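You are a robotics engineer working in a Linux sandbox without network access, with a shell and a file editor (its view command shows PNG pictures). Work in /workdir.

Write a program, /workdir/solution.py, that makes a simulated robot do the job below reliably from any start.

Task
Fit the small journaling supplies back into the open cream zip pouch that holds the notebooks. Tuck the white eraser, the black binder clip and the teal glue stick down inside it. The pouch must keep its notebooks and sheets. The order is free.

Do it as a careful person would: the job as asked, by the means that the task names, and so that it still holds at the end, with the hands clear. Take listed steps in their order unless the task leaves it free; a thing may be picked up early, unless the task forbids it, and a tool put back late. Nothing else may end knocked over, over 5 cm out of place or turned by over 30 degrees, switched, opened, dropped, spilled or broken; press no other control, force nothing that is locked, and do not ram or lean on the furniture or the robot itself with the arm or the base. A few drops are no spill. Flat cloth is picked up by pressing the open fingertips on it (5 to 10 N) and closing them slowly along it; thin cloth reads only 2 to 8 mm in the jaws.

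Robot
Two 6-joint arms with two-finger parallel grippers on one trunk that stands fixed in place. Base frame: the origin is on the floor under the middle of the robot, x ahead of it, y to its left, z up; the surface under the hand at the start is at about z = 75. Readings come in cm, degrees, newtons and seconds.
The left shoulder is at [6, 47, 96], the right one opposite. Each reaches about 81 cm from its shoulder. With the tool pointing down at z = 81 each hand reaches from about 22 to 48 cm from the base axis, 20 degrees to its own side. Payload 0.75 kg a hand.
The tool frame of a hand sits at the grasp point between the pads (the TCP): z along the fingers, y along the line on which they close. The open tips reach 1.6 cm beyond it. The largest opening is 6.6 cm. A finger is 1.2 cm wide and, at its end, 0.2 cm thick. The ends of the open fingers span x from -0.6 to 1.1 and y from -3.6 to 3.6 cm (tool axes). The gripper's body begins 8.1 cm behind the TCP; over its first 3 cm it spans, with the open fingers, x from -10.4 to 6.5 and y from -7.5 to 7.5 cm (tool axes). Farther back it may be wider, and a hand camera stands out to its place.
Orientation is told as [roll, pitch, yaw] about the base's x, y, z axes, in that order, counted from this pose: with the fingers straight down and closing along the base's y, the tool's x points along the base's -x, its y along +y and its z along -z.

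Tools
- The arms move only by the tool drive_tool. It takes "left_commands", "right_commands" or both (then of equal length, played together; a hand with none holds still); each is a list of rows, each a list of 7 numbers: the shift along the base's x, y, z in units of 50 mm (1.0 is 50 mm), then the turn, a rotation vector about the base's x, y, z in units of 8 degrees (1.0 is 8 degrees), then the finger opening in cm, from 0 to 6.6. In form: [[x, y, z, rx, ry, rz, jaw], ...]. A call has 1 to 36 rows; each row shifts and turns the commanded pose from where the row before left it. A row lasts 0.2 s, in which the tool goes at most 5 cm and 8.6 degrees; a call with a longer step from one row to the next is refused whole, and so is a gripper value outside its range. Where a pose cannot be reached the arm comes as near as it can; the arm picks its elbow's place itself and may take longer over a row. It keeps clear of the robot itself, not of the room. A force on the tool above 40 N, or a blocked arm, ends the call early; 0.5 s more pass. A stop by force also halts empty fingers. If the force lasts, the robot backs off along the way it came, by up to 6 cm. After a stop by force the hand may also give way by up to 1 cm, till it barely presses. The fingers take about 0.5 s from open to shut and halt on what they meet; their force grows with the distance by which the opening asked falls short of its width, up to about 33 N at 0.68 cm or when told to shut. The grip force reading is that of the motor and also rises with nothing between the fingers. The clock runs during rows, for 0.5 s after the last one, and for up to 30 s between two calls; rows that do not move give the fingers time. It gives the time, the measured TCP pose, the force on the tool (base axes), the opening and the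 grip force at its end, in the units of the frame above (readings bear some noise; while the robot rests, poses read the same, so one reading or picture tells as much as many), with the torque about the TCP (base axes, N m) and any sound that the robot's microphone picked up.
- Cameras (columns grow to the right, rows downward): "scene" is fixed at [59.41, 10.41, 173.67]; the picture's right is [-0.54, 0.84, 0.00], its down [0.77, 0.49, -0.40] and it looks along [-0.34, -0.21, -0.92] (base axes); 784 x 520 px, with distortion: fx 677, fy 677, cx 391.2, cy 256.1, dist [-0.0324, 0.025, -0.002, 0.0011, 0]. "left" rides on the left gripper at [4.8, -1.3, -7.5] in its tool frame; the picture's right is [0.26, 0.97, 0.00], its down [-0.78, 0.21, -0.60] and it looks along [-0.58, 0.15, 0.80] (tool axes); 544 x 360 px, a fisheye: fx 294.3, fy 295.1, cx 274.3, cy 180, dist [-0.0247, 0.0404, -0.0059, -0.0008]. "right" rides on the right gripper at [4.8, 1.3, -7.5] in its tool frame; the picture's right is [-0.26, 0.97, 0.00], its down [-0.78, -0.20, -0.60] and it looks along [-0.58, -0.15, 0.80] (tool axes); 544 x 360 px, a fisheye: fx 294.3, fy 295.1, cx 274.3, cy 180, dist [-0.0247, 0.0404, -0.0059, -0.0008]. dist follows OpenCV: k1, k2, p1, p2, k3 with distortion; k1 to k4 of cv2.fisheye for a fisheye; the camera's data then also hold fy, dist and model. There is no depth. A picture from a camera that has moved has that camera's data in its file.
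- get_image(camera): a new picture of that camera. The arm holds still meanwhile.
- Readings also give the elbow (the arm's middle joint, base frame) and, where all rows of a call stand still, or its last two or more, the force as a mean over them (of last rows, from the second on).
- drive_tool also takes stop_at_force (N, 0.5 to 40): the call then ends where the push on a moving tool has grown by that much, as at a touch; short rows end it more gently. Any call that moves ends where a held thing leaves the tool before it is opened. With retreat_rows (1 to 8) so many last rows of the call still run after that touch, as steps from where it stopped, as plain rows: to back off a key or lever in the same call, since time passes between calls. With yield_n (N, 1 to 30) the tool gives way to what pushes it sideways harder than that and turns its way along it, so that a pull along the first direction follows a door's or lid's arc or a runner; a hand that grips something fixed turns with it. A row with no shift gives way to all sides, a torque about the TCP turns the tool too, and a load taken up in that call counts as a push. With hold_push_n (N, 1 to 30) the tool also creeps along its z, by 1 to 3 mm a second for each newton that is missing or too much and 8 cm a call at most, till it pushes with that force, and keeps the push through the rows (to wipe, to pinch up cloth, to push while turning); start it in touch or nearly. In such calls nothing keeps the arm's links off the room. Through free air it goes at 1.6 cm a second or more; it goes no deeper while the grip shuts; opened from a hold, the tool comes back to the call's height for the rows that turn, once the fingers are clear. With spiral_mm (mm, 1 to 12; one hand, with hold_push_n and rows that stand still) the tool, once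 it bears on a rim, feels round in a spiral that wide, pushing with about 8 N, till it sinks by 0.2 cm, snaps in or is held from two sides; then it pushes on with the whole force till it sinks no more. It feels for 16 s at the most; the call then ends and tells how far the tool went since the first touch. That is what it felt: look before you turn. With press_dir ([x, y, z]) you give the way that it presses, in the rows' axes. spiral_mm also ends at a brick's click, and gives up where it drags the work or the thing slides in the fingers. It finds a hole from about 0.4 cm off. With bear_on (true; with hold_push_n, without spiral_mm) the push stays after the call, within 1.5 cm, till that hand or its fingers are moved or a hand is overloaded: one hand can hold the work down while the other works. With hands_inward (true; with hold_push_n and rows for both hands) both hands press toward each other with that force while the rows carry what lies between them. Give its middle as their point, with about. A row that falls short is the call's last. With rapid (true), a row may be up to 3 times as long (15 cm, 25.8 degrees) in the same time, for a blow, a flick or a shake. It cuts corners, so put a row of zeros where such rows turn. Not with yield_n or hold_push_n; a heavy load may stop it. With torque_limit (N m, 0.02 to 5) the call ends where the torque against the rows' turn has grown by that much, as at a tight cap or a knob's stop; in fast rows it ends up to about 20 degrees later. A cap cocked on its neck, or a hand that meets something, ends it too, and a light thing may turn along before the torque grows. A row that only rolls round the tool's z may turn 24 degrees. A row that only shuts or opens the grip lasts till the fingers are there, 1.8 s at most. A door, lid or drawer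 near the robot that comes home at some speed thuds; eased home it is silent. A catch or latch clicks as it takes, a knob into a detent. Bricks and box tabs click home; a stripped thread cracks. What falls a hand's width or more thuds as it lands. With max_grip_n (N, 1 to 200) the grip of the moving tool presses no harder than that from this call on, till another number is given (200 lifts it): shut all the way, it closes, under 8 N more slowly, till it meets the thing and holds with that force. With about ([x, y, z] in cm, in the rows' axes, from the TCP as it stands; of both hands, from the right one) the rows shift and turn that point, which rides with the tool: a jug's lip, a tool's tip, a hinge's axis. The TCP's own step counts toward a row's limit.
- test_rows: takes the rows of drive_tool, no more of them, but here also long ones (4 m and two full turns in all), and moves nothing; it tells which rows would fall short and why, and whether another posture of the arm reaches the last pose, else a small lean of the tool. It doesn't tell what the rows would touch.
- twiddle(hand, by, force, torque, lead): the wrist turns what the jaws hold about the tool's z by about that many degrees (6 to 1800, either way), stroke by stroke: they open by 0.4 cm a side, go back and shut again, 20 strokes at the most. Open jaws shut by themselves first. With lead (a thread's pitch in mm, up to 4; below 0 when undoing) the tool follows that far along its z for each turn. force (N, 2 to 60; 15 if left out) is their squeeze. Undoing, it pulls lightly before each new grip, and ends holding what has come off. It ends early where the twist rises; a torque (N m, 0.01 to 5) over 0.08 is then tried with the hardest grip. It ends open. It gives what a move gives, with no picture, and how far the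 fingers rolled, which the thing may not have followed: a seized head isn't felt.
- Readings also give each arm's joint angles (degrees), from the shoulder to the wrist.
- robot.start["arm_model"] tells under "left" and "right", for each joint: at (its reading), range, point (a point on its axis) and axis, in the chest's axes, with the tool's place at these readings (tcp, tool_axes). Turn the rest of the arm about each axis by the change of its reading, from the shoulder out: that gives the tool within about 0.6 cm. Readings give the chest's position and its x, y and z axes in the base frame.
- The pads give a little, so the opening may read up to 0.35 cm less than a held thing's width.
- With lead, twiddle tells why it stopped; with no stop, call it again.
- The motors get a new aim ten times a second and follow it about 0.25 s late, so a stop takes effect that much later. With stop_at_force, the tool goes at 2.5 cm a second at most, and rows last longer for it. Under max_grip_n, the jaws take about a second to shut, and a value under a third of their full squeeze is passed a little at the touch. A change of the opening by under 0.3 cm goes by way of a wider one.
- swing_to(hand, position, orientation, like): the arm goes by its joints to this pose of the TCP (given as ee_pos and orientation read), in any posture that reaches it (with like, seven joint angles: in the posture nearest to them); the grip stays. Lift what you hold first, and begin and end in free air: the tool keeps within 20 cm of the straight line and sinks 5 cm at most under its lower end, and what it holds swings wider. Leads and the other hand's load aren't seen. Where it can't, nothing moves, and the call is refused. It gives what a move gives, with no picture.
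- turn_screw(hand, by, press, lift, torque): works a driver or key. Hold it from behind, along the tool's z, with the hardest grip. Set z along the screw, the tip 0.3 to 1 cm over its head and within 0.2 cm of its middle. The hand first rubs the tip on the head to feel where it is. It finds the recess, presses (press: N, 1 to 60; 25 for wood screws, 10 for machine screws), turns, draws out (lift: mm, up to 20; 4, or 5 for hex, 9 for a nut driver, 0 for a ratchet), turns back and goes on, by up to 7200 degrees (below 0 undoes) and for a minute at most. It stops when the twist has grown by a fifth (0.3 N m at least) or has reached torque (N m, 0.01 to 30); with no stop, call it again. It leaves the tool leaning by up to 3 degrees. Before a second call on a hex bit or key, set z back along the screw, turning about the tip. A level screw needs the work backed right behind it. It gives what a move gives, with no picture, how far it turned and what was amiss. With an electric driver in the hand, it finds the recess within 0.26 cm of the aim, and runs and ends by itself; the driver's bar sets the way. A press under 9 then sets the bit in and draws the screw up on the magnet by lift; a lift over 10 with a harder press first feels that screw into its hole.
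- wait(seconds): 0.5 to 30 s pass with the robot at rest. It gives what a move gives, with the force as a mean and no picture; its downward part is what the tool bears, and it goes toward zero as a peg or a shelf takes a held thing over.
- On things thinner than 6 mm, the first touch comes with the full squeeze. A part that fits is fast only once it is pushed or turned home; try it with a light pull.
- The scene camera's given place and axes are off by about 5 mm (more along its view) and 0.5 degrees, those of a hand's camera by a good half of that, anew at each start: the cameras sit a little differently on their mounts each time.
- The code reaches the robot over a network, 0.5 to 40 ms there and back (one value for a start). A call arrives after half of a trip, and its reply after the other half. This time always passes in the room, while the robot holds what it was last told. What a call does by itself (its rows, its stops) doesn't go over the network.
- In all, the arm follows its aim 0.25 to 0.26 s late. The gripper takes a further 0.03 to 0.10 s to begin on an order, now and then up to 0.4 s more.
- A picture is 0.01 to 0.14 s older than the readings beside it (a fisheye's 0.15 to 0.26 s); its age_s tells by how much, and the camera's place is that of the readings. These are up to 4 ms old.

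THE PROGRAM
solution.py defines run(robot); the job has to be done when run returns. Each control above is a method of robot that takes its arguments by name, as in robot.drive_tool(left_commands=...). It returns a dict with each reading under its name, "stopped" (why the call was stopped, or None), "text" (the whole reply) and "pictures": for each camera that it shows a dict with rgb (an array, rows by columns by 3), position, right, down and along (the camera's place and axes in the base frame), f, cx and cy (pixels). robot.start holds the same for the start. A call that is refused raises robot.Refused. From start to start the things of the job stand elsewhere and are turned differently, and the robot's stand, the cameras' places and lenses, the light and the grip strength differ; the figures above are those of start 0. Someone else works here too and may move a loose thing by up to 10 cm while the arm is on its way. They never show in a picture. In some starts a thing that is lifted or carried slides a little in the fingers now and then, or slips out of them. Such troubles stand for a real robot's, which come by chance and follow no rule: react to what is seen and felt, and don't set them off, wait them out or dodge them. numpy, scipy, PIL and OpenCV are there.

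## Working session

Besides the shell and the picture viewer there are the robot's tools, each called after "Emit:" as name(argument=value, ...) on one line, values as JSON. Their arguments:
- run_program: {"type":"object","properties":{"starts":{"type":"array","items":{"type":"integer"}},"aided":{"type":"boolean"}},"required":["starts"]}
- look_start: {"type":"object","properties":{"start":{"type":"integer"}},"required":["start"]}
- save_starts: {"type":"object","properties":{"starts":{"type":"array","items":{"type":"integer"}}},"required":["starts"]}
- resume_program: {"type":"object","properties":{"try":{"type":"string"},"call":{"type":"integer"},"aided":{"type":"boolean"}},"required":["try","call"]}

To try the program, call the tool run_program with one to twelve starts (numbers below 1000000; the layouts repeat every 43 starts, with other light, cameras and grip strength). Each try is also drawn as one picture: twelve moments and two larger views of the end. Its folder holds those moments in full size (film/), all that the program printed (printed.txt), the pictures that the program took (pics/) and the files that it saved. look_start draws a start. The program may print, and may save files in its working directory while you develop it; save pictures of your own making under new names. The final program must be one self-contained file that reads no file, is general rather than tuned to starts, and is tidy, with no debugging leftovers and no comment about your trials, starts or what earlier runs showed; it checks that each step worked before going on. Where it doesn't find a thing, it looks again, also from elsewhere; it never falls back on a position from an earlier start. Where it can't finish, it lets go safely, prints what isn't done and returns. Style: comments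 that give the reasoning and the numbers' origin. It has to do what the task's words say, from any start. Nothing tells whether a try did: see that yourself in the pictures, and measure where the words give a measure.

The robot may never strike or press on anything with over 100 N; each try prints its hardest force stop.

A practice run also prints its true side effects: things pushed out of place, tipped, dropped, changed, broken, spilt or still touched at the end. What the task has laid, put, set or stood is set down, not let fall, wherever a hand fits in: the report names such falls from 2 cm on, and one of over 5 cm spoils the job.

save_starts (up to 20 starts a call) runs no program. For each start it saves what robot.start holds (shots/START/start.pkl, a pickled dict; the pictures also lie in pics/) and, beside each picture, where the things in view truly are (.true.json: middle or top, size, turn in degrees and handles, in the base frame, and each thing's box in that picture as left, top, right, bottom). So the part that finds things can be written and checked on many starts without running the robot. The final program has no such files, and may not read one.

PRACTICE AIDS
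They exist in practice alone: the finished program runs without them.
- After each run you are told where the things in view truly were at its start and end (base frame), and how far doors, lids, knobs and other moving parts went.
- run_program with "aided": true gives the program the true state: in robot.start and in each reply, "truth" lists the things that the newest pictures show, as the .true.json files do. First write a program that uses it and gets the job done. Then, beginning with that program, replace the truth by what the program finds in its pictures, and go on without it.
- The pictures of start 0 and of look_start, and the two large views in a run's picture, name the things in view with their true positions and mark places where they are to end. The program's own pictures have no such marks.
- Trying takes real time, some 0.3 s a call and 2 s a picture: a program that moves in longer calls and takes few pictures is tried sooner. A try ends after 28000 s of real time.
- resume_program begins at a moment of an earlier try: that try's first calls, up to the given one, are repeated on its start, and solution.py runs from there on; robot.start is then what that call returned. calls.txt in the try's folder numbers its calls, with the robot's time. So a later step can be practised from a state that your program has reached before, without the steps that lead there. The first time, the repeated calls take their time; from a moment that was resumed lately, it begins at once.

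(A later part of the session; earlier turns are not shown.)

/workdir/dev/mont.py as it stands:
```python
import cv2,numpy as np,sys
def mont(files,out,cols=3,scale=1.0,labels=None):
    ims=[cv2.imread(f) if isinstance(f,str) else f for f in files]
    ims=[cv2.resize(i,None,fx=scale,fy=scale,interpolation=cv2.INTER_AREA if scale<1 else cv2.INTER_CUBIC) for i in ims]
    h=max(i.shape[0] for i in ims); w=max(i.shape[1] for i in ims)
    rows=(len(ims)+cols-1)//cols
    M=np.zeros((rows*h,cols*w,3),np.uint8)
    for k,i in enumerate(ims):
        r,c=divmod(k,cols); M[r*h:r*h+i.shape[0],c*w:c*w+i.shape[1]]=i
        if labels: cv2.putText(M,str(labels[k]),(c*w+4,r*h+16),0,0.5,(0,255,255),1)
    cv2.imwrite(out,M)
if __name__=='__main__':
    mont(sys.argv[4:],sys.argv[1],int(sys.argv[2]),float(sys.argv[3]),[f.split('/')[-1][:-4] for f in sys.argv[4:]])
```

View /workdir/view/m1.png

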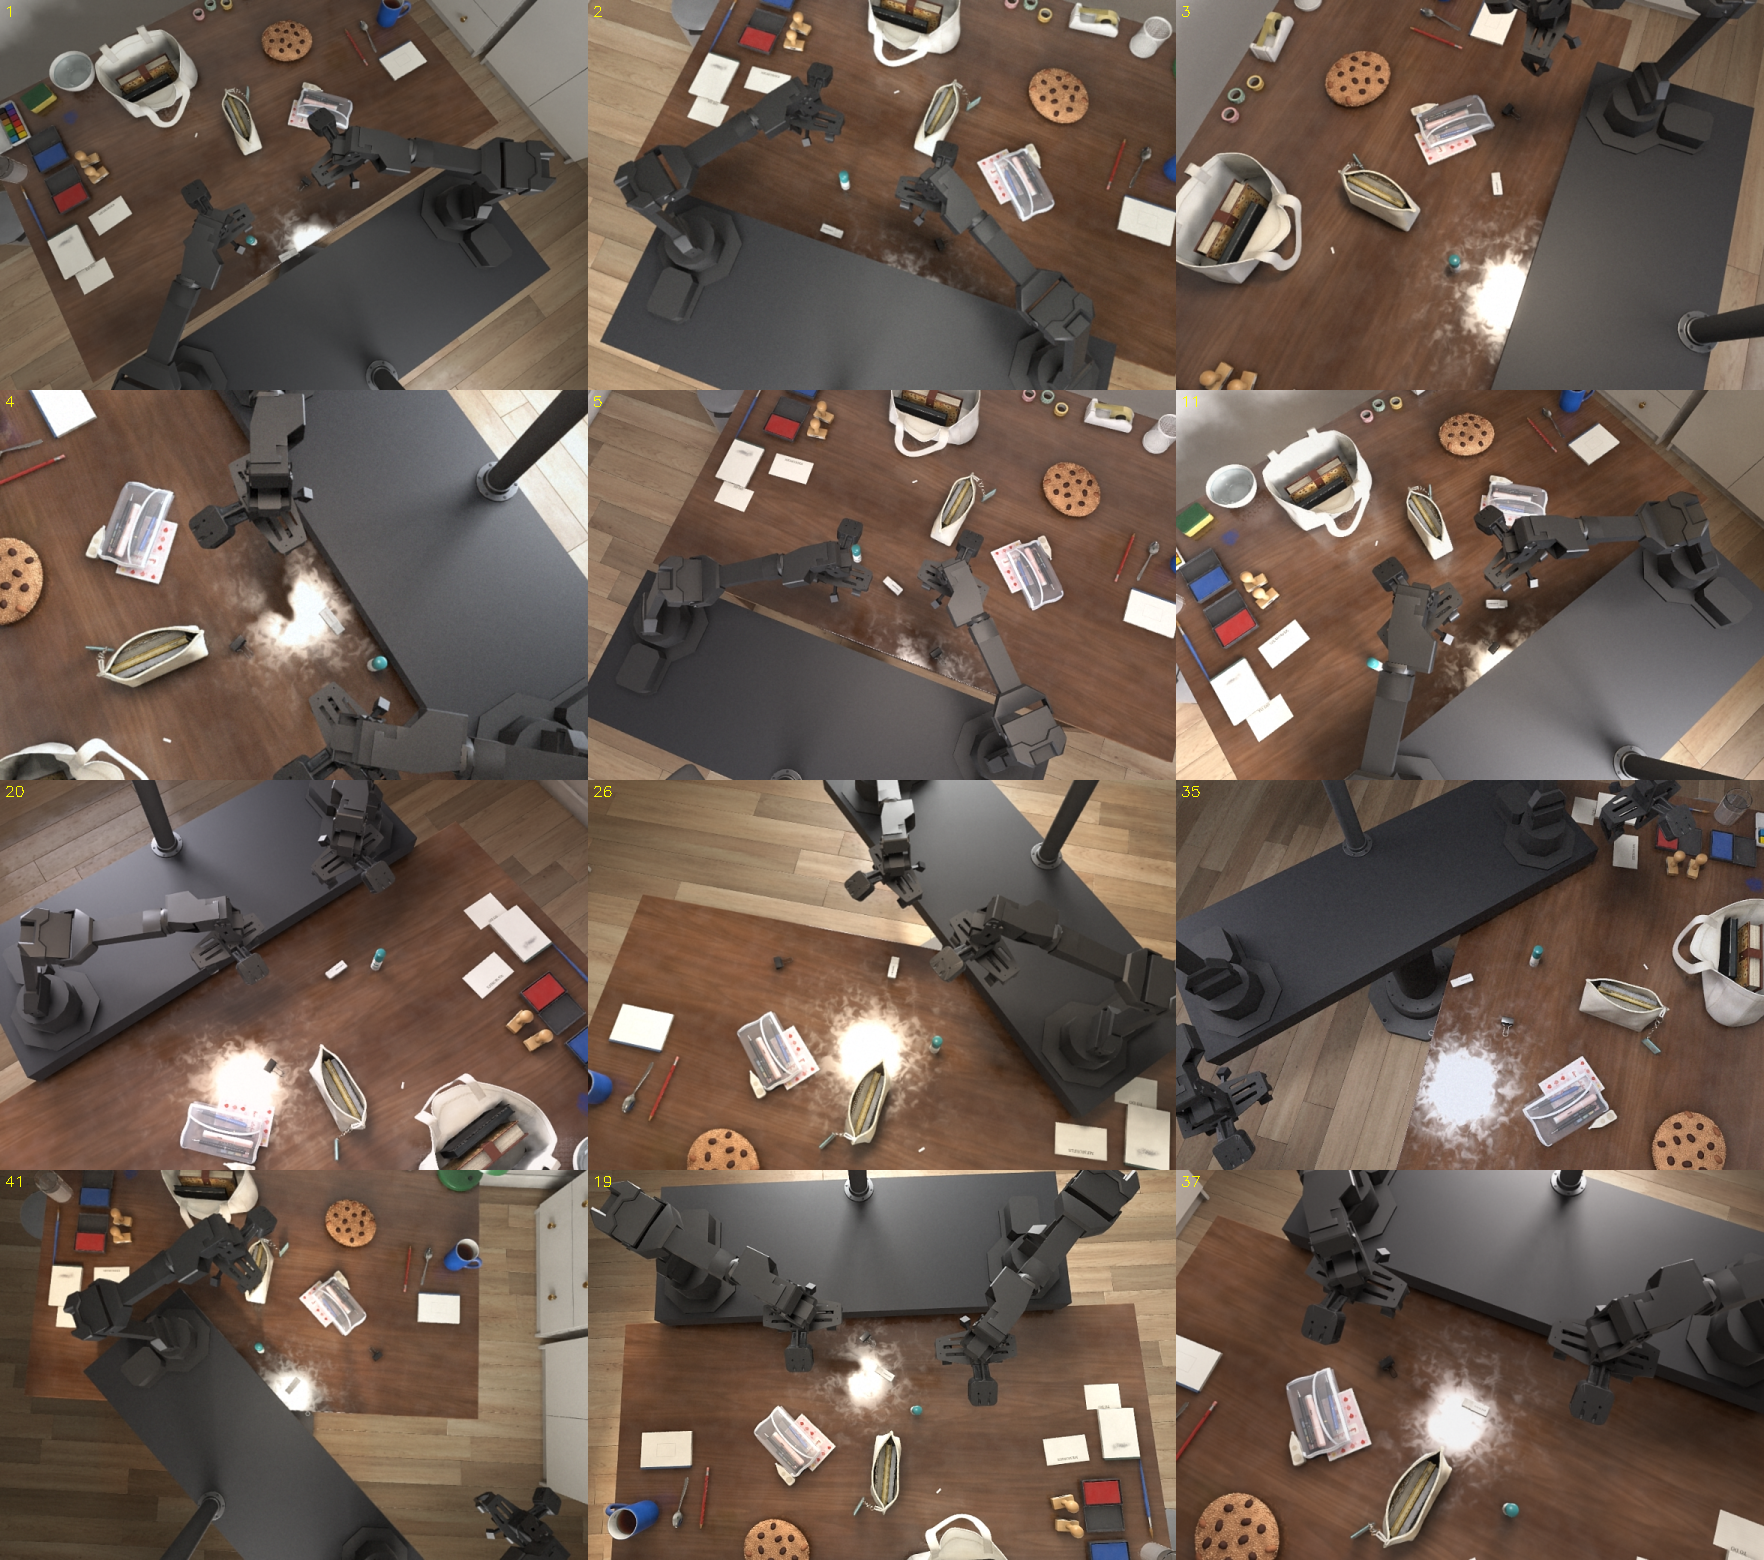

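View /workdir/view/z.png

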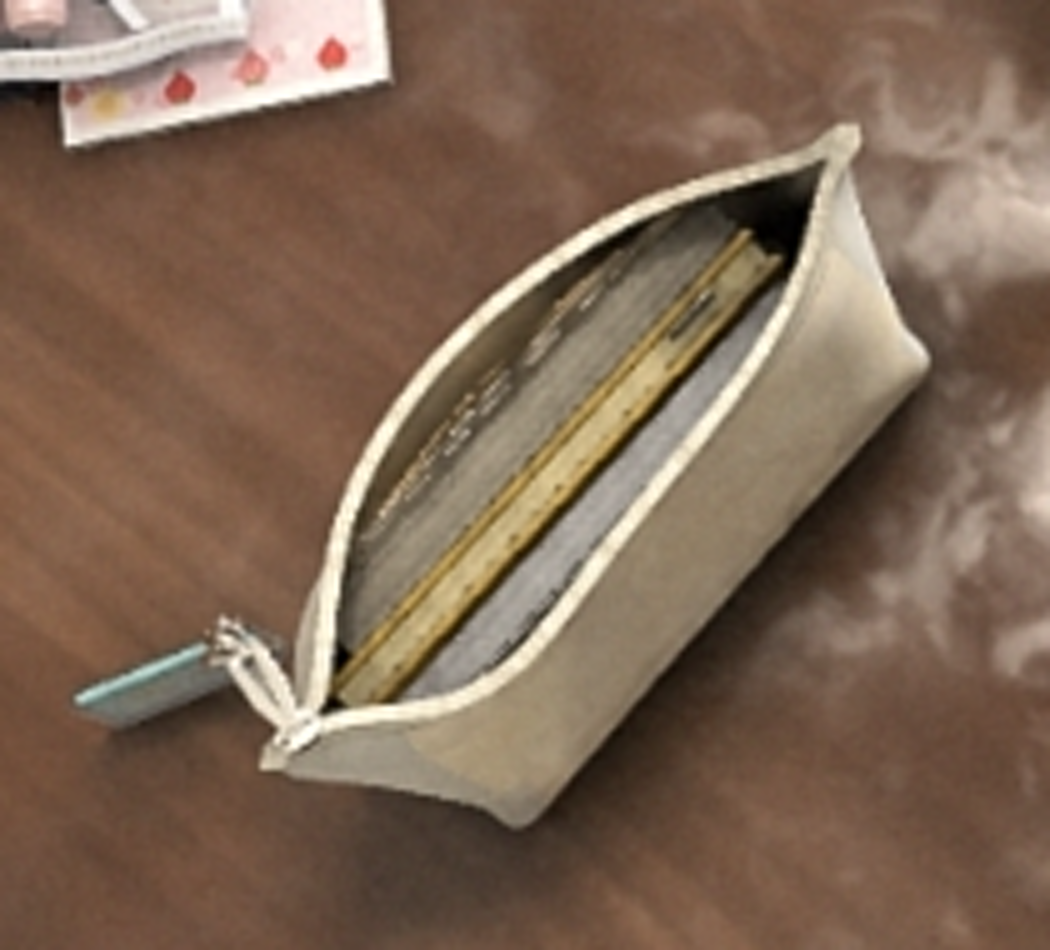

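Emit:
look_start(start=20)

```text
time_s: 0.0
left_ee_pos: [28.35, 21.27, 113.02]
left_orientation: [0.5, 0.4, -0.1]
left_contact_force: [0.3, -0.9, 0.6]
left_ft_torque: [0.0, 0.04, 0.01]
left_finger_gap: 6.6
left_grip_force: 0.0
left_joint angles: [49.0, -1.6, 0.0, 78.5, 0.0, 103.8, 48.9]
left_elbow: [9.3, 43.19, 126.19]
right_ee_pos: [28.24, -6.58, 106.29]
right_orientation: [-0.6, 0.4, 0.1]
right_contact_force: [0.2, 0.9, -0.2]
right_ft_torque: [-0.01, -0.02, -0.01]
right_finger_gap: 6.6
right_grip_force: 0.1
right_joint angles: [61.1, 22.1, 0.0, 58.9, 0.1, 99.8, 61.0]
right_elbow: [14.09, -32.31, 121.6]
chest position: [-0.0, -0.0, 96.02]
chest axes: [[1.0, -0.0002, 0.0], [0.0002, 1.0, 0.0], [0.0, 0.0, 1.0]]
pictures: runs/004_start20/pics/000_scene.png, runs/004_start20/pics/000_right.png, runs/004_start20/pics/000_left.png
```

```bash
cd /workdir; cat > dev/inner.py <<'E'
import json,numpy as np
for s in (0,1,2,20,26,35):
    th=json.load(open(f'shots/{s}/pics/000_scene.true.json'))['things']
    p=[t for t in th if t['name']=='canvas zip pouch'][0]; c=np.array(p['corners']); d=c[0]-c[1]; d/=np.linalg.norm(d); n=np.array([-d[1],d[0],0]); o=np.array(p['centre'])*[1,1,0]
    print(s,p)
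    for t in th:
        q=np.array(t['centre'])-o
        if abs(q@d)<14 and abs(q@n)<6: print('   ',t['name'],round(q@d,2),round(q@n,2),q[2],t.get('size'),t.get('foot_top_z'),t.get('top_z'))
    print([t['name'] for t in th])
E
python3 dev/inner.py; python3 -c "
import pickle
for s in range(43):
    st=pickle.load(open(f'shots/{s}/start.pkl','rb'))
    p=st['pictures']['scene']
    print(s,st['left_ee_pos'],st['left_orientation'],st['right_ee_pos'],st['right_orientation'],p['position'],p['f'],p['rgb'].shape,st['pictures']['left']['f'],st['pictures']['left']['rgb'].shape,st['chest position'])
"
```

```text
0 {'name': 'canvas zip pouch', 'centre': [57.1, -15.5, 80.8], 'corners': [[65.9, -13.5, 75.0], [49.2, -11.3, 75.0], [48.3, -17.6, 75.1], [65.1, -19.9, 75.0]], 'top_z': 87.8, 'box': [171, 344, 306, 486]}
    canvas zip pouch 0.0 0.0 80.8 None None 87.8
    sticker sheet -0.47 -2.58 80.7 None None 86.2
    sticker sheet -0.49 -2.38 80.5 None None 85.9
    kraft card -0.14 -2.74 80.7 None None 86.3
    grey notebook 0.1 -1.5 80.2 [10.3, 14.4, 1.5] [75.1, 85.4] None
    grey notebook cover 0.09 -0.69 80.3 None None None
    yellow notebook cover 0.62 0.69 80.7 None None None
    yellow notebook 0.61 -0.02 80.8 [11.4, 15.6, 1.0] [75.1, 86.5] None
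    white memo book 0.6 1.59 80.3 [10.4, 14.6, 1.1] [75.1, 85.5] None
    white memo book cover 0.6 2.3 80.4 None None None
    black sticker album cover 0.44 2.78 80.0 None None None
    black sticker album 0.48 2.48 79.9 [9.6, 12.8, 0.3] [75.1, 84.7] None
    zip pull 9.03 -1.13 87.7 None None None
['glue stick', 'canvas zip pouch', 'eraser', 'binder clip', 'sticker sheet', 'sticker sheet', 'kraft card', 'grey notebook', 'grey notebook cover', 'yellow notebook cover', 'yellow notebook', 'white memo book', 'white memo book cover', 'black sticker album cover', 'black sticker album', 'zip pull']
1 {'name': 'canvas zip pouch', 'centre': [67.1, -5.5, 80.8], 'corners': [[75.9, -3.5, 75.0], [59.2, -1.3, 75.0], [58.3, -7.6, 75.1], [75.1, -9.9, 75.0]], 'top_z': 87.8, 'box': [296, 118, 349, 207]}
    canvas zip pouch 0.0 0.0 80.8 None None 87.8
['glue stick', 'canvas zip pouch', 'eraser', 'binder clip', 'pen']
2 {'name': 'canvas zip pouch', 'centre': [62.1, -0.5, 80.8], 'corners': [[70.9, 1.5, 75.0], [54.2, 3.7, 75.0], [53.3, -2.6, 75.1], [70.1, -4.9, 75.0]], 'top_z': 87.8, 'box': [435, 106, 495, 209]}
    canvas zip pouch 0.0 0.0 80.8 None None 87.8
    sticker sheet -0.48 -2.48 80.7 None None 86.2
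    sticker sheet -0.49 -2.38 80.5 None None 85.9
    kraft card -0.14 -2.74 80.7 None None 86.3
    grey notebook 0.1 -1.5 80.2 [10.3, 14.4, 1.5] [75.1, 85.4] None
    grey notebook cover 0.19 -0.68 80.3 None None None
    black sticker album cover 0.44 2.78 80.0 None None None
    white memo book cover 0.6 2.3 80.4 None None None
    black sticker album 0.47 2.58 79.9 [9.6, 12.8, 0.3] [75.1, 84.7] None
    yellow notebook 0.61 -0.02 80.8 [11.4, 15.6, 1.0] [75.1, 86.5] None
    yellow notebook cover 0.62 0.69 80.7 None None None
    white memo book 0.58 1.69 80.3 [10.4, 14.6, 1.1] [75.1, 85.5] None
['glue stick', 'canvas zip pouch', 'eraser', 'binder clip', 'sticker sheet', 'sticker sheet', 'kraft card', 'grey notebook', 'grey notebook cover', 'black sticker album cover', 'white memo book cover', 'black sticker album', 'yellow notebook', 'yellow notebook cover', 'white memo book', 'pen']
20 {'name': 'canvas zip pouch', 'centre': [62.1, -0.5, 80.8], 'corners': [[70.9, 1.5, 75.0], [54.2, 3.7, 75.0], [53.3, -2.6, 75.1], [70.1, -4.9, 75.0]], 'top_z': 87.8, 'box': [413, 352, 489, 469]}
    canvas zip pouch 0.0 0.0 80.8 None None 87.8
    sticker sheet -0.47 -2.58 80.7 None None 86.2
    sticker sheet -0.49 -2.38 80.5 None None 85.9
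    kraft card -0.14 -2.74 80.7 None None 86.3
    grey notebook 0.1 -1.5 80.2 [10.3, 14.4, 1.5] [75.1, 85.4] None
    grey notebook cover 0.19 -0.68 80.3 None None None
    yellow notebook 0.61 -0.02 80.8 [11.4, 15.6, 1.0] [75.1, 86.5] None
    yellow notebook cover 0.62 0.69 80.7 None None None
    white memo book 0.6 1.59 80.3 [10.4, 14.6, 1.1] [75.1, 85.5] None
    white memo book cover 0.6 2.3 80.4 None None None
['glue stick', 'canvas zip pouch', 'eraser', 'binder clip', 'sticker sheet', 'sticker sheet', 'kraft card', 'grey notebook', 'pen', 'grey notebook cover', 'yellow notebook', 'yellow notebook cover', 'pink sticker book cover', 'pink sticker book', 'white memo book', 'white memo book cover']
26 {'name': 'canvas zip pouch', 'centre': [58.4, 29.4, 80.8], 'corners': [[63.3, 37.1, 75.0], [49.8, 26.8, 75.0], [53.7, 21.7, 75.1], [67.1, 32.0, 75.0]], 'top_z': 87.8, 'box': [342, 369, 405, 487]}
    canvas zip pouch 0.0 0.0 80.8 None None 87.8
['glue stick', 'canvas zip pouch', 'eraser', 'binder clip']
35 {'name': 'canvas zip pouch', 'centre': [58.4, 36.5, 80.8], 'corners': [[63.3, 44.1, 75.0], [49.8, 33.9, 75.0], [53.7, 28.8, 75.1], [67.1, 39.1, 75.0]], 'top_z': 87.8, 'box': [537, 264, 658, 336]}
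    canvas zip pouch 0.0 0.0 80.8 None None 87.8
    zip pull 9.02 -1.17 87.7 None None None
['glue stick', 'canvas zip pouch', 'eraser', 'binder clip', 'zip pull']
0 [28.3, 6.44, 106.32] [0.7, 0.3, 0.0] [31.23, -16.74, 106.47] [-0.4, 0.3, 0.0] [ 59.41  10.41 173.67] 677.0 (520, 784, 3) 294.3 (360, 544, 3) [-0.02, -0.01, 96.0]
1 [32.57, 14.02, 106.31] [0.6, 0.4, 0.0] [31.19, -16.82, 109.41] [-0.5, 0.4, 0.1] [ 18.25   4.57 183.47] 434.0 (520, 784, 3) 294.3 (360, 544, 3) [0.0, 0.0, 96.01]
2 [37.07, 24.72, 106.4] [0.4, 0.5, -0.1] [28.43, -5.6, 106.28] [-0.6, 0.2, 0.0] [ -2.47  -5.19 212.51] 671.1 (520, 784, 3) 294.3 (360, 544, 3) [0.02, 0.01, 96.01]
3 [39.62, 46.96, 103.66] [0.1, 0.6, 0.1] [29.5, -33.09, 115.27] [-0.3, 0.4, 0.1] [ 22.36  23.4  190.48] 638.1 (520, 784, 3) 294.3 (360, 544, 3) [-0.01, -0.02, 96.0]
4 [34.29, 23.99, 106.42] [0.4, 0.5, -0.1] [27.26, -9.91, 106.34] [-0.5, 0.4, 0.1] [ 37.93  14.49 181.8 ] 677.0 (520, 784, 3) 294.3 (360, 544, 3) [0.01, -0.01, 96.0]
5 [28.87, 3.41, 106.25] [0.7, 0.3, -0.1] [35.75, -21.63, 106.49] [-0.2, 0.5, 0.0] [  5.08 -16.54 214.39] 645.5 (520, 784, 3) 294.3 (360, 544, 3) [0.01, 0.01, 96.0]
6 [32.26, 14.65, 106.38] [0.5, 0.3, 0.1] [26.87, -10.9, 106.36] [-0.6, 0.4, 0.1] [ 52.19  14.31 176.49] 677.0 (520, 784, 3) 294.3 (360, 544, 3) [0.01, 0.01, 96.01]
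7 [31.99, 15.28, 106.34] [0.5, 0.5, -0.1] [32.45, -14.24, 106.37] [-0.5, 0.4, 0.0] [  4.72   0.67 174.2 ] 431.8 (520, 784, 3) 294.3 (360, 544, 3) [0.01, -0.0, 96.0]
8 [30.6, 17.86, 106.43] [0.5, 0.3, -0.2] [32.48, -14.23, 106.39] [-0.4, 0.3, 0.1] [ 24.67  27.9  177.34] 622.9 (520, 784, 3) 294.3 (360, 544, 3) [0.01, 0.0, 96.01]
9 [27.67, 8.81, 106.34] [0.6, 0.3, -0.1] [31.66, -15.83, 106.45] [-0.4, 0.3, 0.1] [ 23.23 -34.03 174.19] 670.2 (520, 784, 3) 294.3 (360, 544, 3) [0.01, -0.01, 95.99]
10 [32.07, 15.13, 106.45] [0.5, 0.4, 0.0] [25.83, -13.23, 110.89] [-0.5, 0.2, 0.0] [ 42.44   2.6  172.99] 621.1 (520, 784, 3) 294.3 (360, 544, 3) [0.01, 0.0, 95.99]
11 [29.21, 20.06, 111.12] [0.3, 0.3, -0.2] [28.87, -2.34, 106.25] [-0.7, 0.3, 0.1] [ 12.71  22.88 182.69] 505.5 (520, 784, 3) 294.3 (360, 544, 3) [0.0, -0.01, 96.01]
12 [30.57, 17.96, 109.92] [0.4, 0.3, -0.1] [27.07, -10.47, 106.38] [-0.6, 0.3, 0.0] [ 60.57   2.09 176.54] 525.2 (520, 784, 3) 294.3 (360, 544, 3) [0.0, 0.0, 96.0]
13 [29.07, 0.46, 106.19] [0.7, 0.3, 0.0] [33.3, -25.33, 106.48] [-0.4, 0.4, 0.1] [ 50.34  12.14 176.5 ] 642.3 (520, 784, 3) 294.3 (360, 544, 3) [0.0, 0.0, 96.02]
14 [27.18, 10.16, 106.4] [0.5, 0.3, -0.1] [26.45, -11.88, 111.09] [-0.5, 0.4, 0.1] [ 36.82   6.24 213.87] 677.0 (520, 784, 3) 294.3 (360, 544, 3) [0.01, 0.04, 96.01]
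15 [28.41, 5.82, 106.28] [0.6, 0.4, -0.1] [39.23, -28.25, 106.47] [-0.2, 0.5, 0.0] [ 64.12  -6.22 173.39] 624.5 (520, 784, 3) 294.3 (360, 544, 3) [-0.0, -0.0, 96.0]
16 [31.61, 16.07, 106.38] [0.6, 0.4, -0.1] [27.59, -8.95, 106.34] [-0.6, 0.3, 0.1] [ 47.08 -14.48 173.36] 677.0 (520, 784, 3) 294.3 (360, 544, 3) [-0.01, 0.01, 96.0]
17 [27.51, 9.3, 106.38] [0.5, 0.3, -0.1] [27.07, -10.35, 106.37] [-0.5, 0.3, 0.0] [ 56.    -3.83 178.47] 512.3 (520, 784, 3) 294.3 (360, 544, 3) [-0.0, -0.01, 96.0]
18 [31.21, 16.68, 106.44] [0.5, 0.4, -0.1] [28.02, -7.41, 106.27] [-0.7, 0.3, 0.1] [ 35.19 -22.13 212.66] 677.0 (520, 784, 3) 294.3 (360, 544, 3) [0.03, 0.0, 95.99]
19 [35.16, 22.75, 106.46] [0.4, 0.4, -0.1] [27.14, -10.22, 106.37] [-0.6, 0.2, 0.1] [ 46.45   3.43 180.28] 469.6 (520, 784, 3) 294.3 (360, 544, 3) [-0.01, -0.01, 96.01]
20 [28.35, 21.27, 113.02] [0.5, 0.4, -0.1] [28.24, -6.58, 106.29] [-0.6, 0.4, 0.1] [ 69.57 -19.74 204.75] 677.0 (520, 784, 3) 294.3 (360, 544, 3) [-0.0, -0.0, 96.02]
21 [28.38, 5.82, 106.28] [0.6, 0.4, 0.0] [35.45, -22.26, 106.38] [-0.4, 0.5, 0.0] [ 34.17  16.66 179.64] 481.9 (520, 784, 3) 294.3 (360, 544, 3) [-0.01, -0.0, 95.99]
22 [26.48, 11.84, 111.81] [0.6, 0.3, -0.1] [32.42, -14.32, 106.37] [-0.5, 0.4, 0.0] [ 39.22   8.8  178.67] 677.0 (520, 784, 3) 294.3 (360, 544, 3) [0.01, -0.01, 96.0]
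23 [30.99, 17.25, 111.51] [0.5, 0.4, -0.1] [27.24, -9.93, 106.37] [-0.5, 0.3, 0.0] [ 62.32  19.82 174.02] 657.1 (520, 784, 3) 294.3 (360, 544, 3) [-0.0, 0.01, 95.97]
24 [26.4, 12.01, 111.11] [0.6, 0.3, 0.0] [27.09, -10.36, 106.41] [-0.6, 0.3, 0.1] [ 57.01 -11.36 174.87] 606.9 (520, 784, 3) 294.3 (360, 544, 3) [-0.01, -0.0, 96.01]
25 [27.35, 22.54, 116.29] [0.4, 0.4, 0.0] [28.81, -3.53, 106.22] [-0.7, 0.4, 0.1] [ 36.82  18.86 181.32] 631.8 (520, 784, 3) 294.3 (360, 544, 3) [-0.01, 0.0, 96.01]
26 [27.21, 22.74, 115.35] [0.4, 0.3, 0.0] [28.8, -3.45, 106.22] [-0.7, 0.3, 0.1] [ 62.2   42.38 207.73] 677.0 (520, 784, 3) 294.3 (360, 544, 3) [0.01, 0.0, 95.99]
27 [26.16, 12.68, 109.03] [0.5, 0.2, 0.0] [27.25, -9.89, 106.3] [-0.7, 0.3, 0.0] [ 23.63  10.42 172.95] 593.3 (520, 784, 3) 294.3 (360, 544, 3) [0.01, 0.01, 96.01]
28 [30.55, 28.7, 116.99] [0.3, 0.2, 0.0] [28.7, -4.26, 106.31] [-0.7, 0.3, 0.1] [ 57.18  10.93 175.52] 603.9 (520, 784, 3) 294.3 (360, 544, 3) [-0.01, 0.0, 96.01]
29 [27.8, 8.45, 106.33] [0.7, 0.3, -0.1] [31.15, -16.75, 106.41] [-0.4, 0.5, 0.0] [ 35.47  22.28 179.81] 561.2 (520, 784, 3) 294.3 (360, 544, 3) [-0.01, 0.01, 96.01]
30 [34.83, 23.15, 106.4] [0.4, 0.6, 0.0] [27.61, -8.82, 106.34] [-0.5, 0.4, 0.1] [ 18.55   9.57 180.14] 479.7 (520, 784, 3) 294.3 (360, 544, 3) [0.0, -0.02, 95.99]
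31 [27.67, 8.72, 106.36] [0.6, 0.3, 0.0] [27.88, -21.82, 112.51] [-0.4, 0.4, 0.1] [ 56.29  -5.71 171.99] 642.3 (520, 784, 3) 294.3 (360, 544, 3) [-0.01, 0.0, 96.0]
32 [27.91, 7.92, 109.25] [0.6, 0.4, 0.0] [29.63, -19.45, 109.91] [-0.4, 0.3, 0.1] [ 58.18 -12.96 177.89] 558.3 (520, 784, 3) 294.3 (360, 544, 3) [0.01, -0.0, 96.01]
33 [27.72, 8.52, 106.33] [0.6, 0.4, 0.0] [39.25, -28.23, 106.42] [-0.4, 0.3, -0.2] [  2.39  -8.79 175.36] 445.7 (520, 784, 3) 294.3 (360, 544, 3) [0.0, -0.0, 96.0]
34 [29.86, 19.15, 109.5] [0.5, 0.4, 0.0] [27.12, -10.02, 106.4] [-0.4, 0.4, 0.2] [ 19.05  -1.53 179.18] 401.8 (520, 784, 3) 294.3 (360, 544, 3) [-0.02, -0.02, 96.01]
35 [33.16, 43.01, 117.95] [0.1, 0.5, 0.1] [39.62, -46.98, 103.7] [0.0, 0.4, -0.2] [ 65.92 -13.42 188.18] 573.6 (520, 784, 3) 294.3 (360, 544, 3) [0.02, -0.0, 96.0]
36 [31.67, 27.31, 109.19] [0.3, 0.5, -0.1] [28.34, -6.26, 109.19] [-0.6, 0.3, 0.1] [ 53.17  13.65 177.73] 520.5 (520, 784, 3) 294.3 (360, 544, 3) [0.0, 0.01, 96.0]
37 [32.55, 14.09, 106.36] [0.5, 0.3, -0.1] [35.86, -21.56, 106.5] [-0.3, 0.4, 0.0] [ 59.19   4.94 172.63] 573.1 (520, 784, 3) 294.3 (360, 544, 3) [0.01, -0.0, 96.01]
38 [31.26, 16.75, 108.72] [0.4, 0.3, 0.0] [27.55, -9.16, 106.32] [-0.6, 0.4, 0.1] [ 24.82  30.5  179.66] 587.3 (520, 784, 3) 294.3 (360, 544, 3) [-0.01, 0.01, 96.0]
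39 [29.63, 19.41, 113.62] [0.4, 0.5, -0.1] [28.19, -6.77, 106.33] [-0.7, 0.4, 0.0] [ 60.21  24.19 172.21] 677.0 (520, 784, 3) 294.3 (360, 544, 3) [-0.0, -0.0, 96.0]
40 [27.56, 9.16, 106.39] [0.6, 0.3, 0.0] [35.59, -21.9, 106.42] [-0.3, 0.5, 0.1] [  7.27   3.1  179.31] 388.1 (520, 784, 3) 294.3 (360, 544, 3) [-0.01, -0.01, 95.99]
41 [30.71, 38.05, 118.74] [0.1, 0.4, -0.1] [39.6, -47.09, 103.63] [-0.1, 0.5, -0.1] [ 22.47  10.67 191.58] 441.4 (520, 784, 3) 294.3 (360, 544, 3) [-0.02, -0.0, 96.01]
42 [32.41, 14.26, 106.37] [0.4, 0.5, 0.0] [32.48, -14.11, 106.33] [-0.6, 0.5, 0.1] [ 35.06  18.87 180.2 ] 620.6 (520, 784, 3) 294.3 (360, 544, 3) [-0.01, -0.01, 95.98]
```

View /workdir/runs/004_start20/pics/000_scene.png

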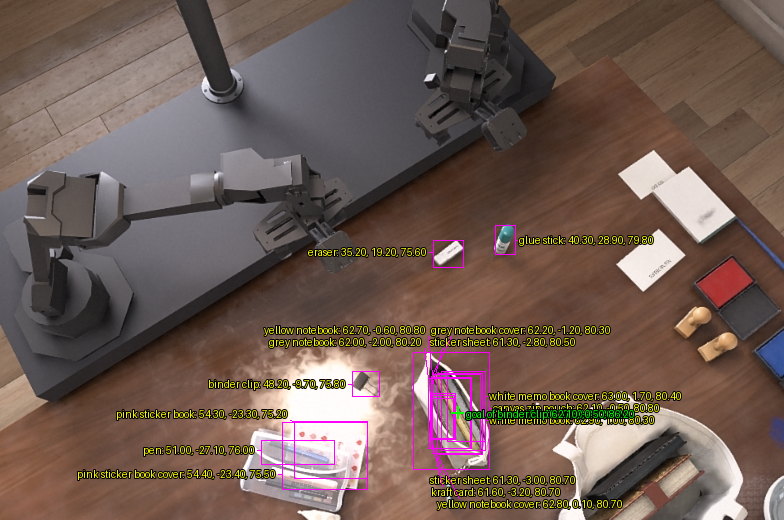

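```bash
cd /workdir; cat > dev/base.py <<'E'
import numpy as np, cv2, json, pickle
from scipy.spatial.transform import Rotation as Rot
R0=np.diag([-1.,1.,-1.])
def unit(v):
    v=np.asarray(v,float); return v/np.linalg.norm(v)
def rpy_to_R(o): return Rot.from_euler('xyz',o,degrees=True).as_matrix()@R0
def R_to_rpy(R): return Rot.from_matrix(R@R0.T).as_euler('xyz',degrees=True)
def rot(axis,deg): return Rot.from_rotvec(unit(axis)*np.radians(deg)).as_matrix()
Z=np.array([0,0,1.])
def tool(yaw,tilt=0,roll=0):
    "fingers leaning by tilt toward the heading yaw, then rolled about themselves"
    return rot(Z,yaw)@rot([0,1,0],-tilt)@R0@rot(Z,roll)
class Arm:
    def __init__(s,robot,name):
        s.robot,s.name=robot,name; s.last=robot.start; s.jaw=6.6
        s.cp,s.cR=s.p.copy(),s.R.copy()
    @property
    def p(s): return np.array(s.last[s.name+'_ee_pos'])
    @property
    def R(s): return rpy_to_R(s.last[s.name+'_orientation'])
    def show(s,tag=''):
        r=s.last;n=s.name
        print(tag,n,'t',r['time_s'],'p',r[n+'_ee_pos'],'o',r[n+'_orientation'],'F',r[n+'_contact_force'],'gap',r[n+'_finger_gap'],r[n+'_grip_force'],'q',r[n+'_joint angles'],'stop',r['stopped'])
    def rows(s,rows,**kw):
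        s.last=s.robot.drive_tool(**{s.name+'_commands':[list(map(float,r)) for r in rows]},**kw); return s.last
    def move(s,p,R=None,jaw=None,step=3.0,turn=7.0,**kw):
        if jaw is not None: s.jaw=jaw
        R=s.R if R is None else R
        d=np.array(p)-s.p; w=Rot.from_matrix(R@s.R.T).as_rotvec(degrees=True)
        n=int(max(1,np.ceil(np.linalg.norm(d)/step),np.ceil(np.linalg.norm(w)/turn)))
        return s.rows([[*(d/5/n),*(w/8/n),s.jaw]]*n,**kw)
def truth(r,name):
    for t in r.get('truth',[]):
        if t['name']==name: return t
E
cat dev/base.py > solution.py; cat >> solution.py <<'E'
def run(robot):
    L=Arm(robot,'left')
    print(type(robot.start['truth']), str(robot.start['truth'])[:300])
    P=truth(robot.start,'canvas zip pouch'); c=np.array(P['centre']); k=np.array(P['corners']); u=unit((k[0]-k[1])*[1,1,0]); v=np.cross(Z,u); yaw=np.degrees(np.arctan2(u[1],u[0]))
    c[2]=87
    def view(dist,dirn,y,tilt):
        R=tool(y,tilt); cam=c+unit(dirn)*dist; p=cam-R@np.array([4.8,-1.3,-7.5])
        r=L.move(p,R); print('want',p.round(2),R_to_rpy(R).round(1)); L.show(); print(list(r.keys()),list(r['pictures'].keys()))
        r=L.rows([[0,0,0,0,0,0,6.6]]); L.show('zero')
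        r=robot.get_image(camera='left'); print(r['text'][:1500])
    view(22,Z-0.3*u,yaw,-10)
    view(18,Z-0.0*u,yaw,-20)
    view(16,Z-0.6*u,yaw,-10)
    view(20,Z-0.8*v,yaw+60,0)
    view(20,Z+0.8*v,yaw-60,0)
    robot.get_image(camera='scene')
E
```

```text
(no output)
```

Emit:
run_program(starts=[35], aided=true)

```text
start 35: the program ran to its end; ended at 14 s after 16 calls; force stops 0; side effects: none; picture: runs/005_start35/film.png
truly, at the start (base frame, cm): glue stick middle [35.6, 26.0, 79.8], turned 131.0 degrees; canvas zip pouch middle [58.4, 36.5, 80.8]; eraser middle [29.8, 5.7, 75.6], turned -100.0 degrees; binder clip middle [47.2, 9.2, 75.8], turned -132.0 degrees; zip pull middle [66.3, 41.0, 87.7], turned to -5.5 degrees (shut 0.0, open 25.0)
truly, at the end (base frame, cm): glue stick middle [35.6, 26.0, 79.8], turned 131.0 degrees; canvas zip pouch middle [58.4, 36.5, 80.8]; eraser middle [29.8, 5.7, 75.6], turned -100.0 degrees; binder clip middle [47.2, 9.2, 75.8], turned -132.0 degrees; pouch zip slider middle [65.6, 42.3, 87.5], turned -147.0 degrees; zip pull middle [66.3, 41.0, 87.7], turned to -5.5 degrees (shut 0.0, open 25.0); key ring middle [67.1, 39.9, 86.8], turned to -3.5 degrees (shut 0.0, open 120.0); white memo book cover middle [57.5, 38.6, 80.4], turned to -0.0 degrees (shut 0.0, open 180.0); black sticker album cover middle [57.1, 39.0, 80.0], turned to -0.0 degrees (shut 0.0, open 180.0); white memo book middle [57.9, 38.1, 80.3], turned -45.0 degrees; yellow notebook cover middle [58.5, 37.4, 80.7], turned to 0.0 degrees (shut 0.0, open 180.0); yellow notebook middle [58.9, 36.9, 80.8], turned 127.0 degrees; lobster clasp middle [67.9, 39.2, 84.7], turned to -1.4 degrees (shut 0.0, open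 110.0); grey notebook cover middle [58.9, 36.0, 80.3], turned to -0.0 degrees (shut 0.0, open 180.0); grey notebook middle [59.4, 35.4, 80.2], turned 128.0 degrees; sticker sheet middle [59.6, 34.2, 80.7], its own corners [[55.0, 30.5, 75.1], [64.3, 37.5, 75.1], [64.0, 37.9, 86.2], [54.8, 30.8, 86.2]], 10% lying open
truly, parts that move: zip pull turns from 0 (shut) to 25 (open) degrees: -5.5 at the start, -5.5 to -5.5 on the way, -5.5 at the end; key ring turns from 0 (shut) to 120 (open) degrees: -3.5 at the start, -3.5 to -3.5 on the way, -3.5 at the end; yellow notebook cover turns from 0 (shut) to 180 (open) degrees: 0 at the start, 0 to 0 on the way, 0 at the end; white memo book cover turns from 0 (shut) to 180 (open) degrees: -0 at the start, -0 to -0 on the way, -0 at the end; grey notebook cover turns from 0 (shut) to 180 (open) degrees: -0 at the start, -0 to -0 on the way, -0 at the end; black sticker album cover turns from 0 (shut) to 180 (open) degrees: -0 at the start, -0 to -0 on the way, -0 at the end; lobster clasp turns from 0 (shut) to 110 (open) degrees: -1.4 at the start, -1.4 to -1.4 on the way, -1.4 at the end; chain link turns from 0 (shut) to 110 (open) degrees: 0.3 at the start, 0.3 to 0.3 on the way, 0.3 at the end
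o [0.0, 17.2, 37.2] F [6.6, -0.9, 4.6] gap 6.6 0.0 q [5.7, 56.7, 0.0, 16.6, 13.3, 118.8, 48.0] stop None
taken
want [53.78 34.64 92.5 ] [ 0.  10.  37.1]
 left t 6.5 p [53.53, 34.88, 90.93] o [1.5, 11.7, 37.0] F [26.1, -4.6, 0.6] gap 6.6 0.2 q [11.2, 36.6, 0.0, 64.9, 7.7, 87.5, 47.0] stop None
['stopped', 'text', 'time_s', 'left_ee_pos', 'left_orientation', 'left_contact_force', 'left_ft_torque', 'left_finger_gap', 'left_grip_force', 'left_joint angles', 'left_elbow', 'right_ee_pos', 'right_orientation', 'right_contact_force', 'right_ft_torque', 'right_finger_gap', 'right_grip_force', 'right_joint angles', 'right_elbow', "left joints allow a turn about the tool's z of", 'chest position', 'chest axes', 'truth', 'pictures'] []
zero left t 7.2 p [53.2, 34.94, 90.64] o [2.0, 11.9, 37.1] F [-1.1, 0.4, -7.6] gap 6.6 0.0 q [11.2, 36.5, 0.0, 65.9, 7.6, 87.2, 47.0] stop None
taken
want [64.05 31.13 95.12] [ 0.   0.  97.1]
 left t 9.3 p [61.44, 32.22, 95.96] o [-0.6, 1.1, 78.4] F [-7.1, 2.2, 1.2] gap 6.6 0.0 q [14.5, 57.6, 0.0, 15.1, 1.2, 106.6, 93.2] stop None
['stopped', 'text', 'time_s', 'left_ee_pos', 'left_orientation', 'left_contact_force', 'left_ft_torque', 'left_finger_gap', 'left_grip_force', 'left_joint angles', 'left_elbow', 'left hand out of reach, approached as far as the arm can', 'right_ee_pos', 'right_orientation', 'right_contact_force', 'right_ft_torque', 'right_finger_gap', 'right_grip_force', 'right_joint angles', 'right_elbow', "left joints allow a turn about the tool's z of", 'chest position', 'chest axes', 'truth', 'pictures'] []
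zero left t 10.0 p [61.43, 32.19, 95.85] o [-0.4, 1.1, 78.5] F [-1.8, 0.5, 2.2] gap 6.6 0.1 q [14.6, 57.8, 0.0, 15.0, 1.2, 106.8, 93.4] stop None
taken
want [55.8  45.8  95.12] [  0.    0.  -22.9]
 left t 13.7 p [55.51, 45.59, 93.31] o [-1.1, 2.2, -22.7] F [28.0, -0.8, 0.7] gap 6.6 0.1 q [1.5, 31.7, 0.0, 68.1, 0.3, 82.6, -21.2] stop None
['stopped', 'text', 'time_s', 'left_ee_pos', 'left_orientation', 'left_contact_force', 'left_ft_torque', 'left_finger_gap', 'left_grip_force', 'left_joint angles', 'left_elbow', 'right_ee_pos', 'right_orientation', 'right_contact_force', 'right_ft_torque', 'right_finger_gap', 'right_grip_force', 'right_joint angles', 'right_elbow', "left joints allow a turn about the tool's z of", 'chest position', 'chest axes', 'truth', 'pictures'] []
zero left t 14.4 p [55.54, 45.67, 93.33] o [-1.1, 2.0, -22.8] F [26.7, -0.3, 1.7] gap 6.6 0.1 q [1.4, 31.6, 0.0, 68.2, 0.3, 82.5, -21.5] stop None
taken
```

```bash
cd /workdir; cat runs/005_start35/printed.txt | cut -c1-330 | grep -v "^\['stopped"; ls runs/005_start35 runs/005_start35/*/; cat runs/005_start35/calls.txt | cut -c1-200; python3 dev/mont.py view/m.png 3 1.2 runs/005_start35/pics/*left.png
```

```text
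<class 'list'> [{'name': 'glue stick', 'centre': [35.6, 26.0, 79.8], 'size': [2.5, 2.4, 9.7], 'yaw': 131.0, 'tilt': 0, 'foot_top_z': [75.0, 84.7]}, {'name': 'canvas zip pouch', 'centre': [58.4, 36.5, 80.8], 'corners': [[63.3, 44.1, 75.0], [49.8, 33.9, 75.0], [53.7, 28.8, 75.1], [67.1, 39.1, 75.0]], 'top_z': 87.8},
want [55.3  35.79 99.85] [ 0.  10.  37.1]
 left t 2.7 p [54.82, 36.0, 99.62] o [0.9, 9.7, 37.3] F [-21.7, 4.0, -5.6] gap 6.6 0.1 q [10.1, 36.4, 0.0, 48.4, 6.7, 102.3, 48.3] stop None
zero left t 3.4 p [54.83, 35.96, 99.62] o [0.8, 9.7, 37.3] F [-15.2, 3.3, -2.5] gap 6.6 0.1 q [10.1, 36.4, 0.0, 48.4, 6.8, 102.3, 48.3] stop None
taken
want [59.17 38.71 96.31] [ 0.  20.  37.1]
 left t 4.5 p [58.11, 37.8, 97.08] o [0.0, 17.1, 37.2] F [2.3, -0.3, 4.2] gap 6.6 0.1 q [5.7, 56.7, 0.0, 16.5, 13.2, 118.9, 48.0] stop None
zero left t 5.3 p [58.12, 37.8, 97.03] o [0.0, 17.2, 37.2] F [6.6, -0.9, 4.6] gap 6.6 0.0 q [5.7, 56.7, 0.0, 16.6, 13.3, 118.8, 48.0] stop None
taken
want [53.78 34.64 92.5 ] [ 0.  10.  37.1]
 left t 6.5 p [53.53, 34.88, 90.93] o [1.5, 11.7, 37.0] F [26.1, -4.6, 0.6] gap 6.6 0.2 q [11.2, 36.6, 0.0, 64.9, 7.7, 87.5, 47.0] stop None
zero left t 7.2 p [53.2, 34.94, 90.64] o [2.0, 11.9, 37.1] F [-1.1, 0.4, -7.6] gap 6.6 0.0 q [11.2, 36.5, 0.0, 65.9, 7.6, 87.2, 47.0] stop None
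taken
want [64.05 31.13 95.12] [ 0.   0.  97.1]
 left t 9.3 p [61.44, 32.22, 95.96] o [-0.6, 1.1, 78.4] F [-7.1, 2.2, 1.2] gap 6.6 0.0 q [14.5, 57.6, 0.0, 15.1, 1.2, 106.6, 93.2] stop None
zero left t 10.0 p [61.43, 32.19, 95.85] o [-0.4, 1.1, 78.5] F [-1.8, 0.5, 2.2] gap 6.6 0.1 q [14.6, 57.8, 0.0, 15.0, 1.2, 106.8, 93.4] stop None
taken
want [55.8  45.8  95.12] [  0.    0.  -22.9]
 left t 13.7 p [55.51, 45.59, 93.31] o [-1.1, 2.2, -22.7] F [28.0, -0.8, 0.7] gap 6.6 0.1 q [1.5, 31.7, 0.0, 68.1, 0.3, 82.6, -21.2] stop None
zero left t 14.4 p [55.54, 45.67, 93.33] o [-1.1, 2.0, -22.8] F [26.7, -0.3, 1.7] gap 6.6 0.1 q [1.4, 31.6, 0.0, 68.2, 0.3, 82.5, -21.5] stop None
taken
runs/005_start35:
calls.txt
film
film.png
pics
printed.txt
solution.py

runs/005_start35/film/:
00_0s.png
01_0s.png
02_5s.png
03_5s.png
04_5s.png
05_14s.png
06_14s.png
07_14s.png
08_14s.png
09_14s.png
10_14s.png
11_14s.png

runs/005_start35/pics/:
000_left.json
000_left.png
000_right.json
000_right.png
000_scene.json
000_scene.png
003_left.json
003_left.png
007_left.json
007_left.png
010_left.json
010_left.png
013_left.json
013_left.png
017_left.json
017_left.png
018_scene.json
018_scene.png
1 2.7 s drive_tool
2 3.4 s drive_tool
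3 3.4 s get_image
4 4.5 s drive_tool
5 5.3 s drive_tool
6 5.3 s get_image
7 6.5 s drive_tool
8 7.2 s drive_tool
9 7.2 s get_image
10 9.3 s drive_tool
11 10.0 s drive_tool
12 10.0 s get_image
13 13.7 s drive_tool
14 14.4 s drive_tool
15 14.5 s get_image
16 14.5 s get_image
```

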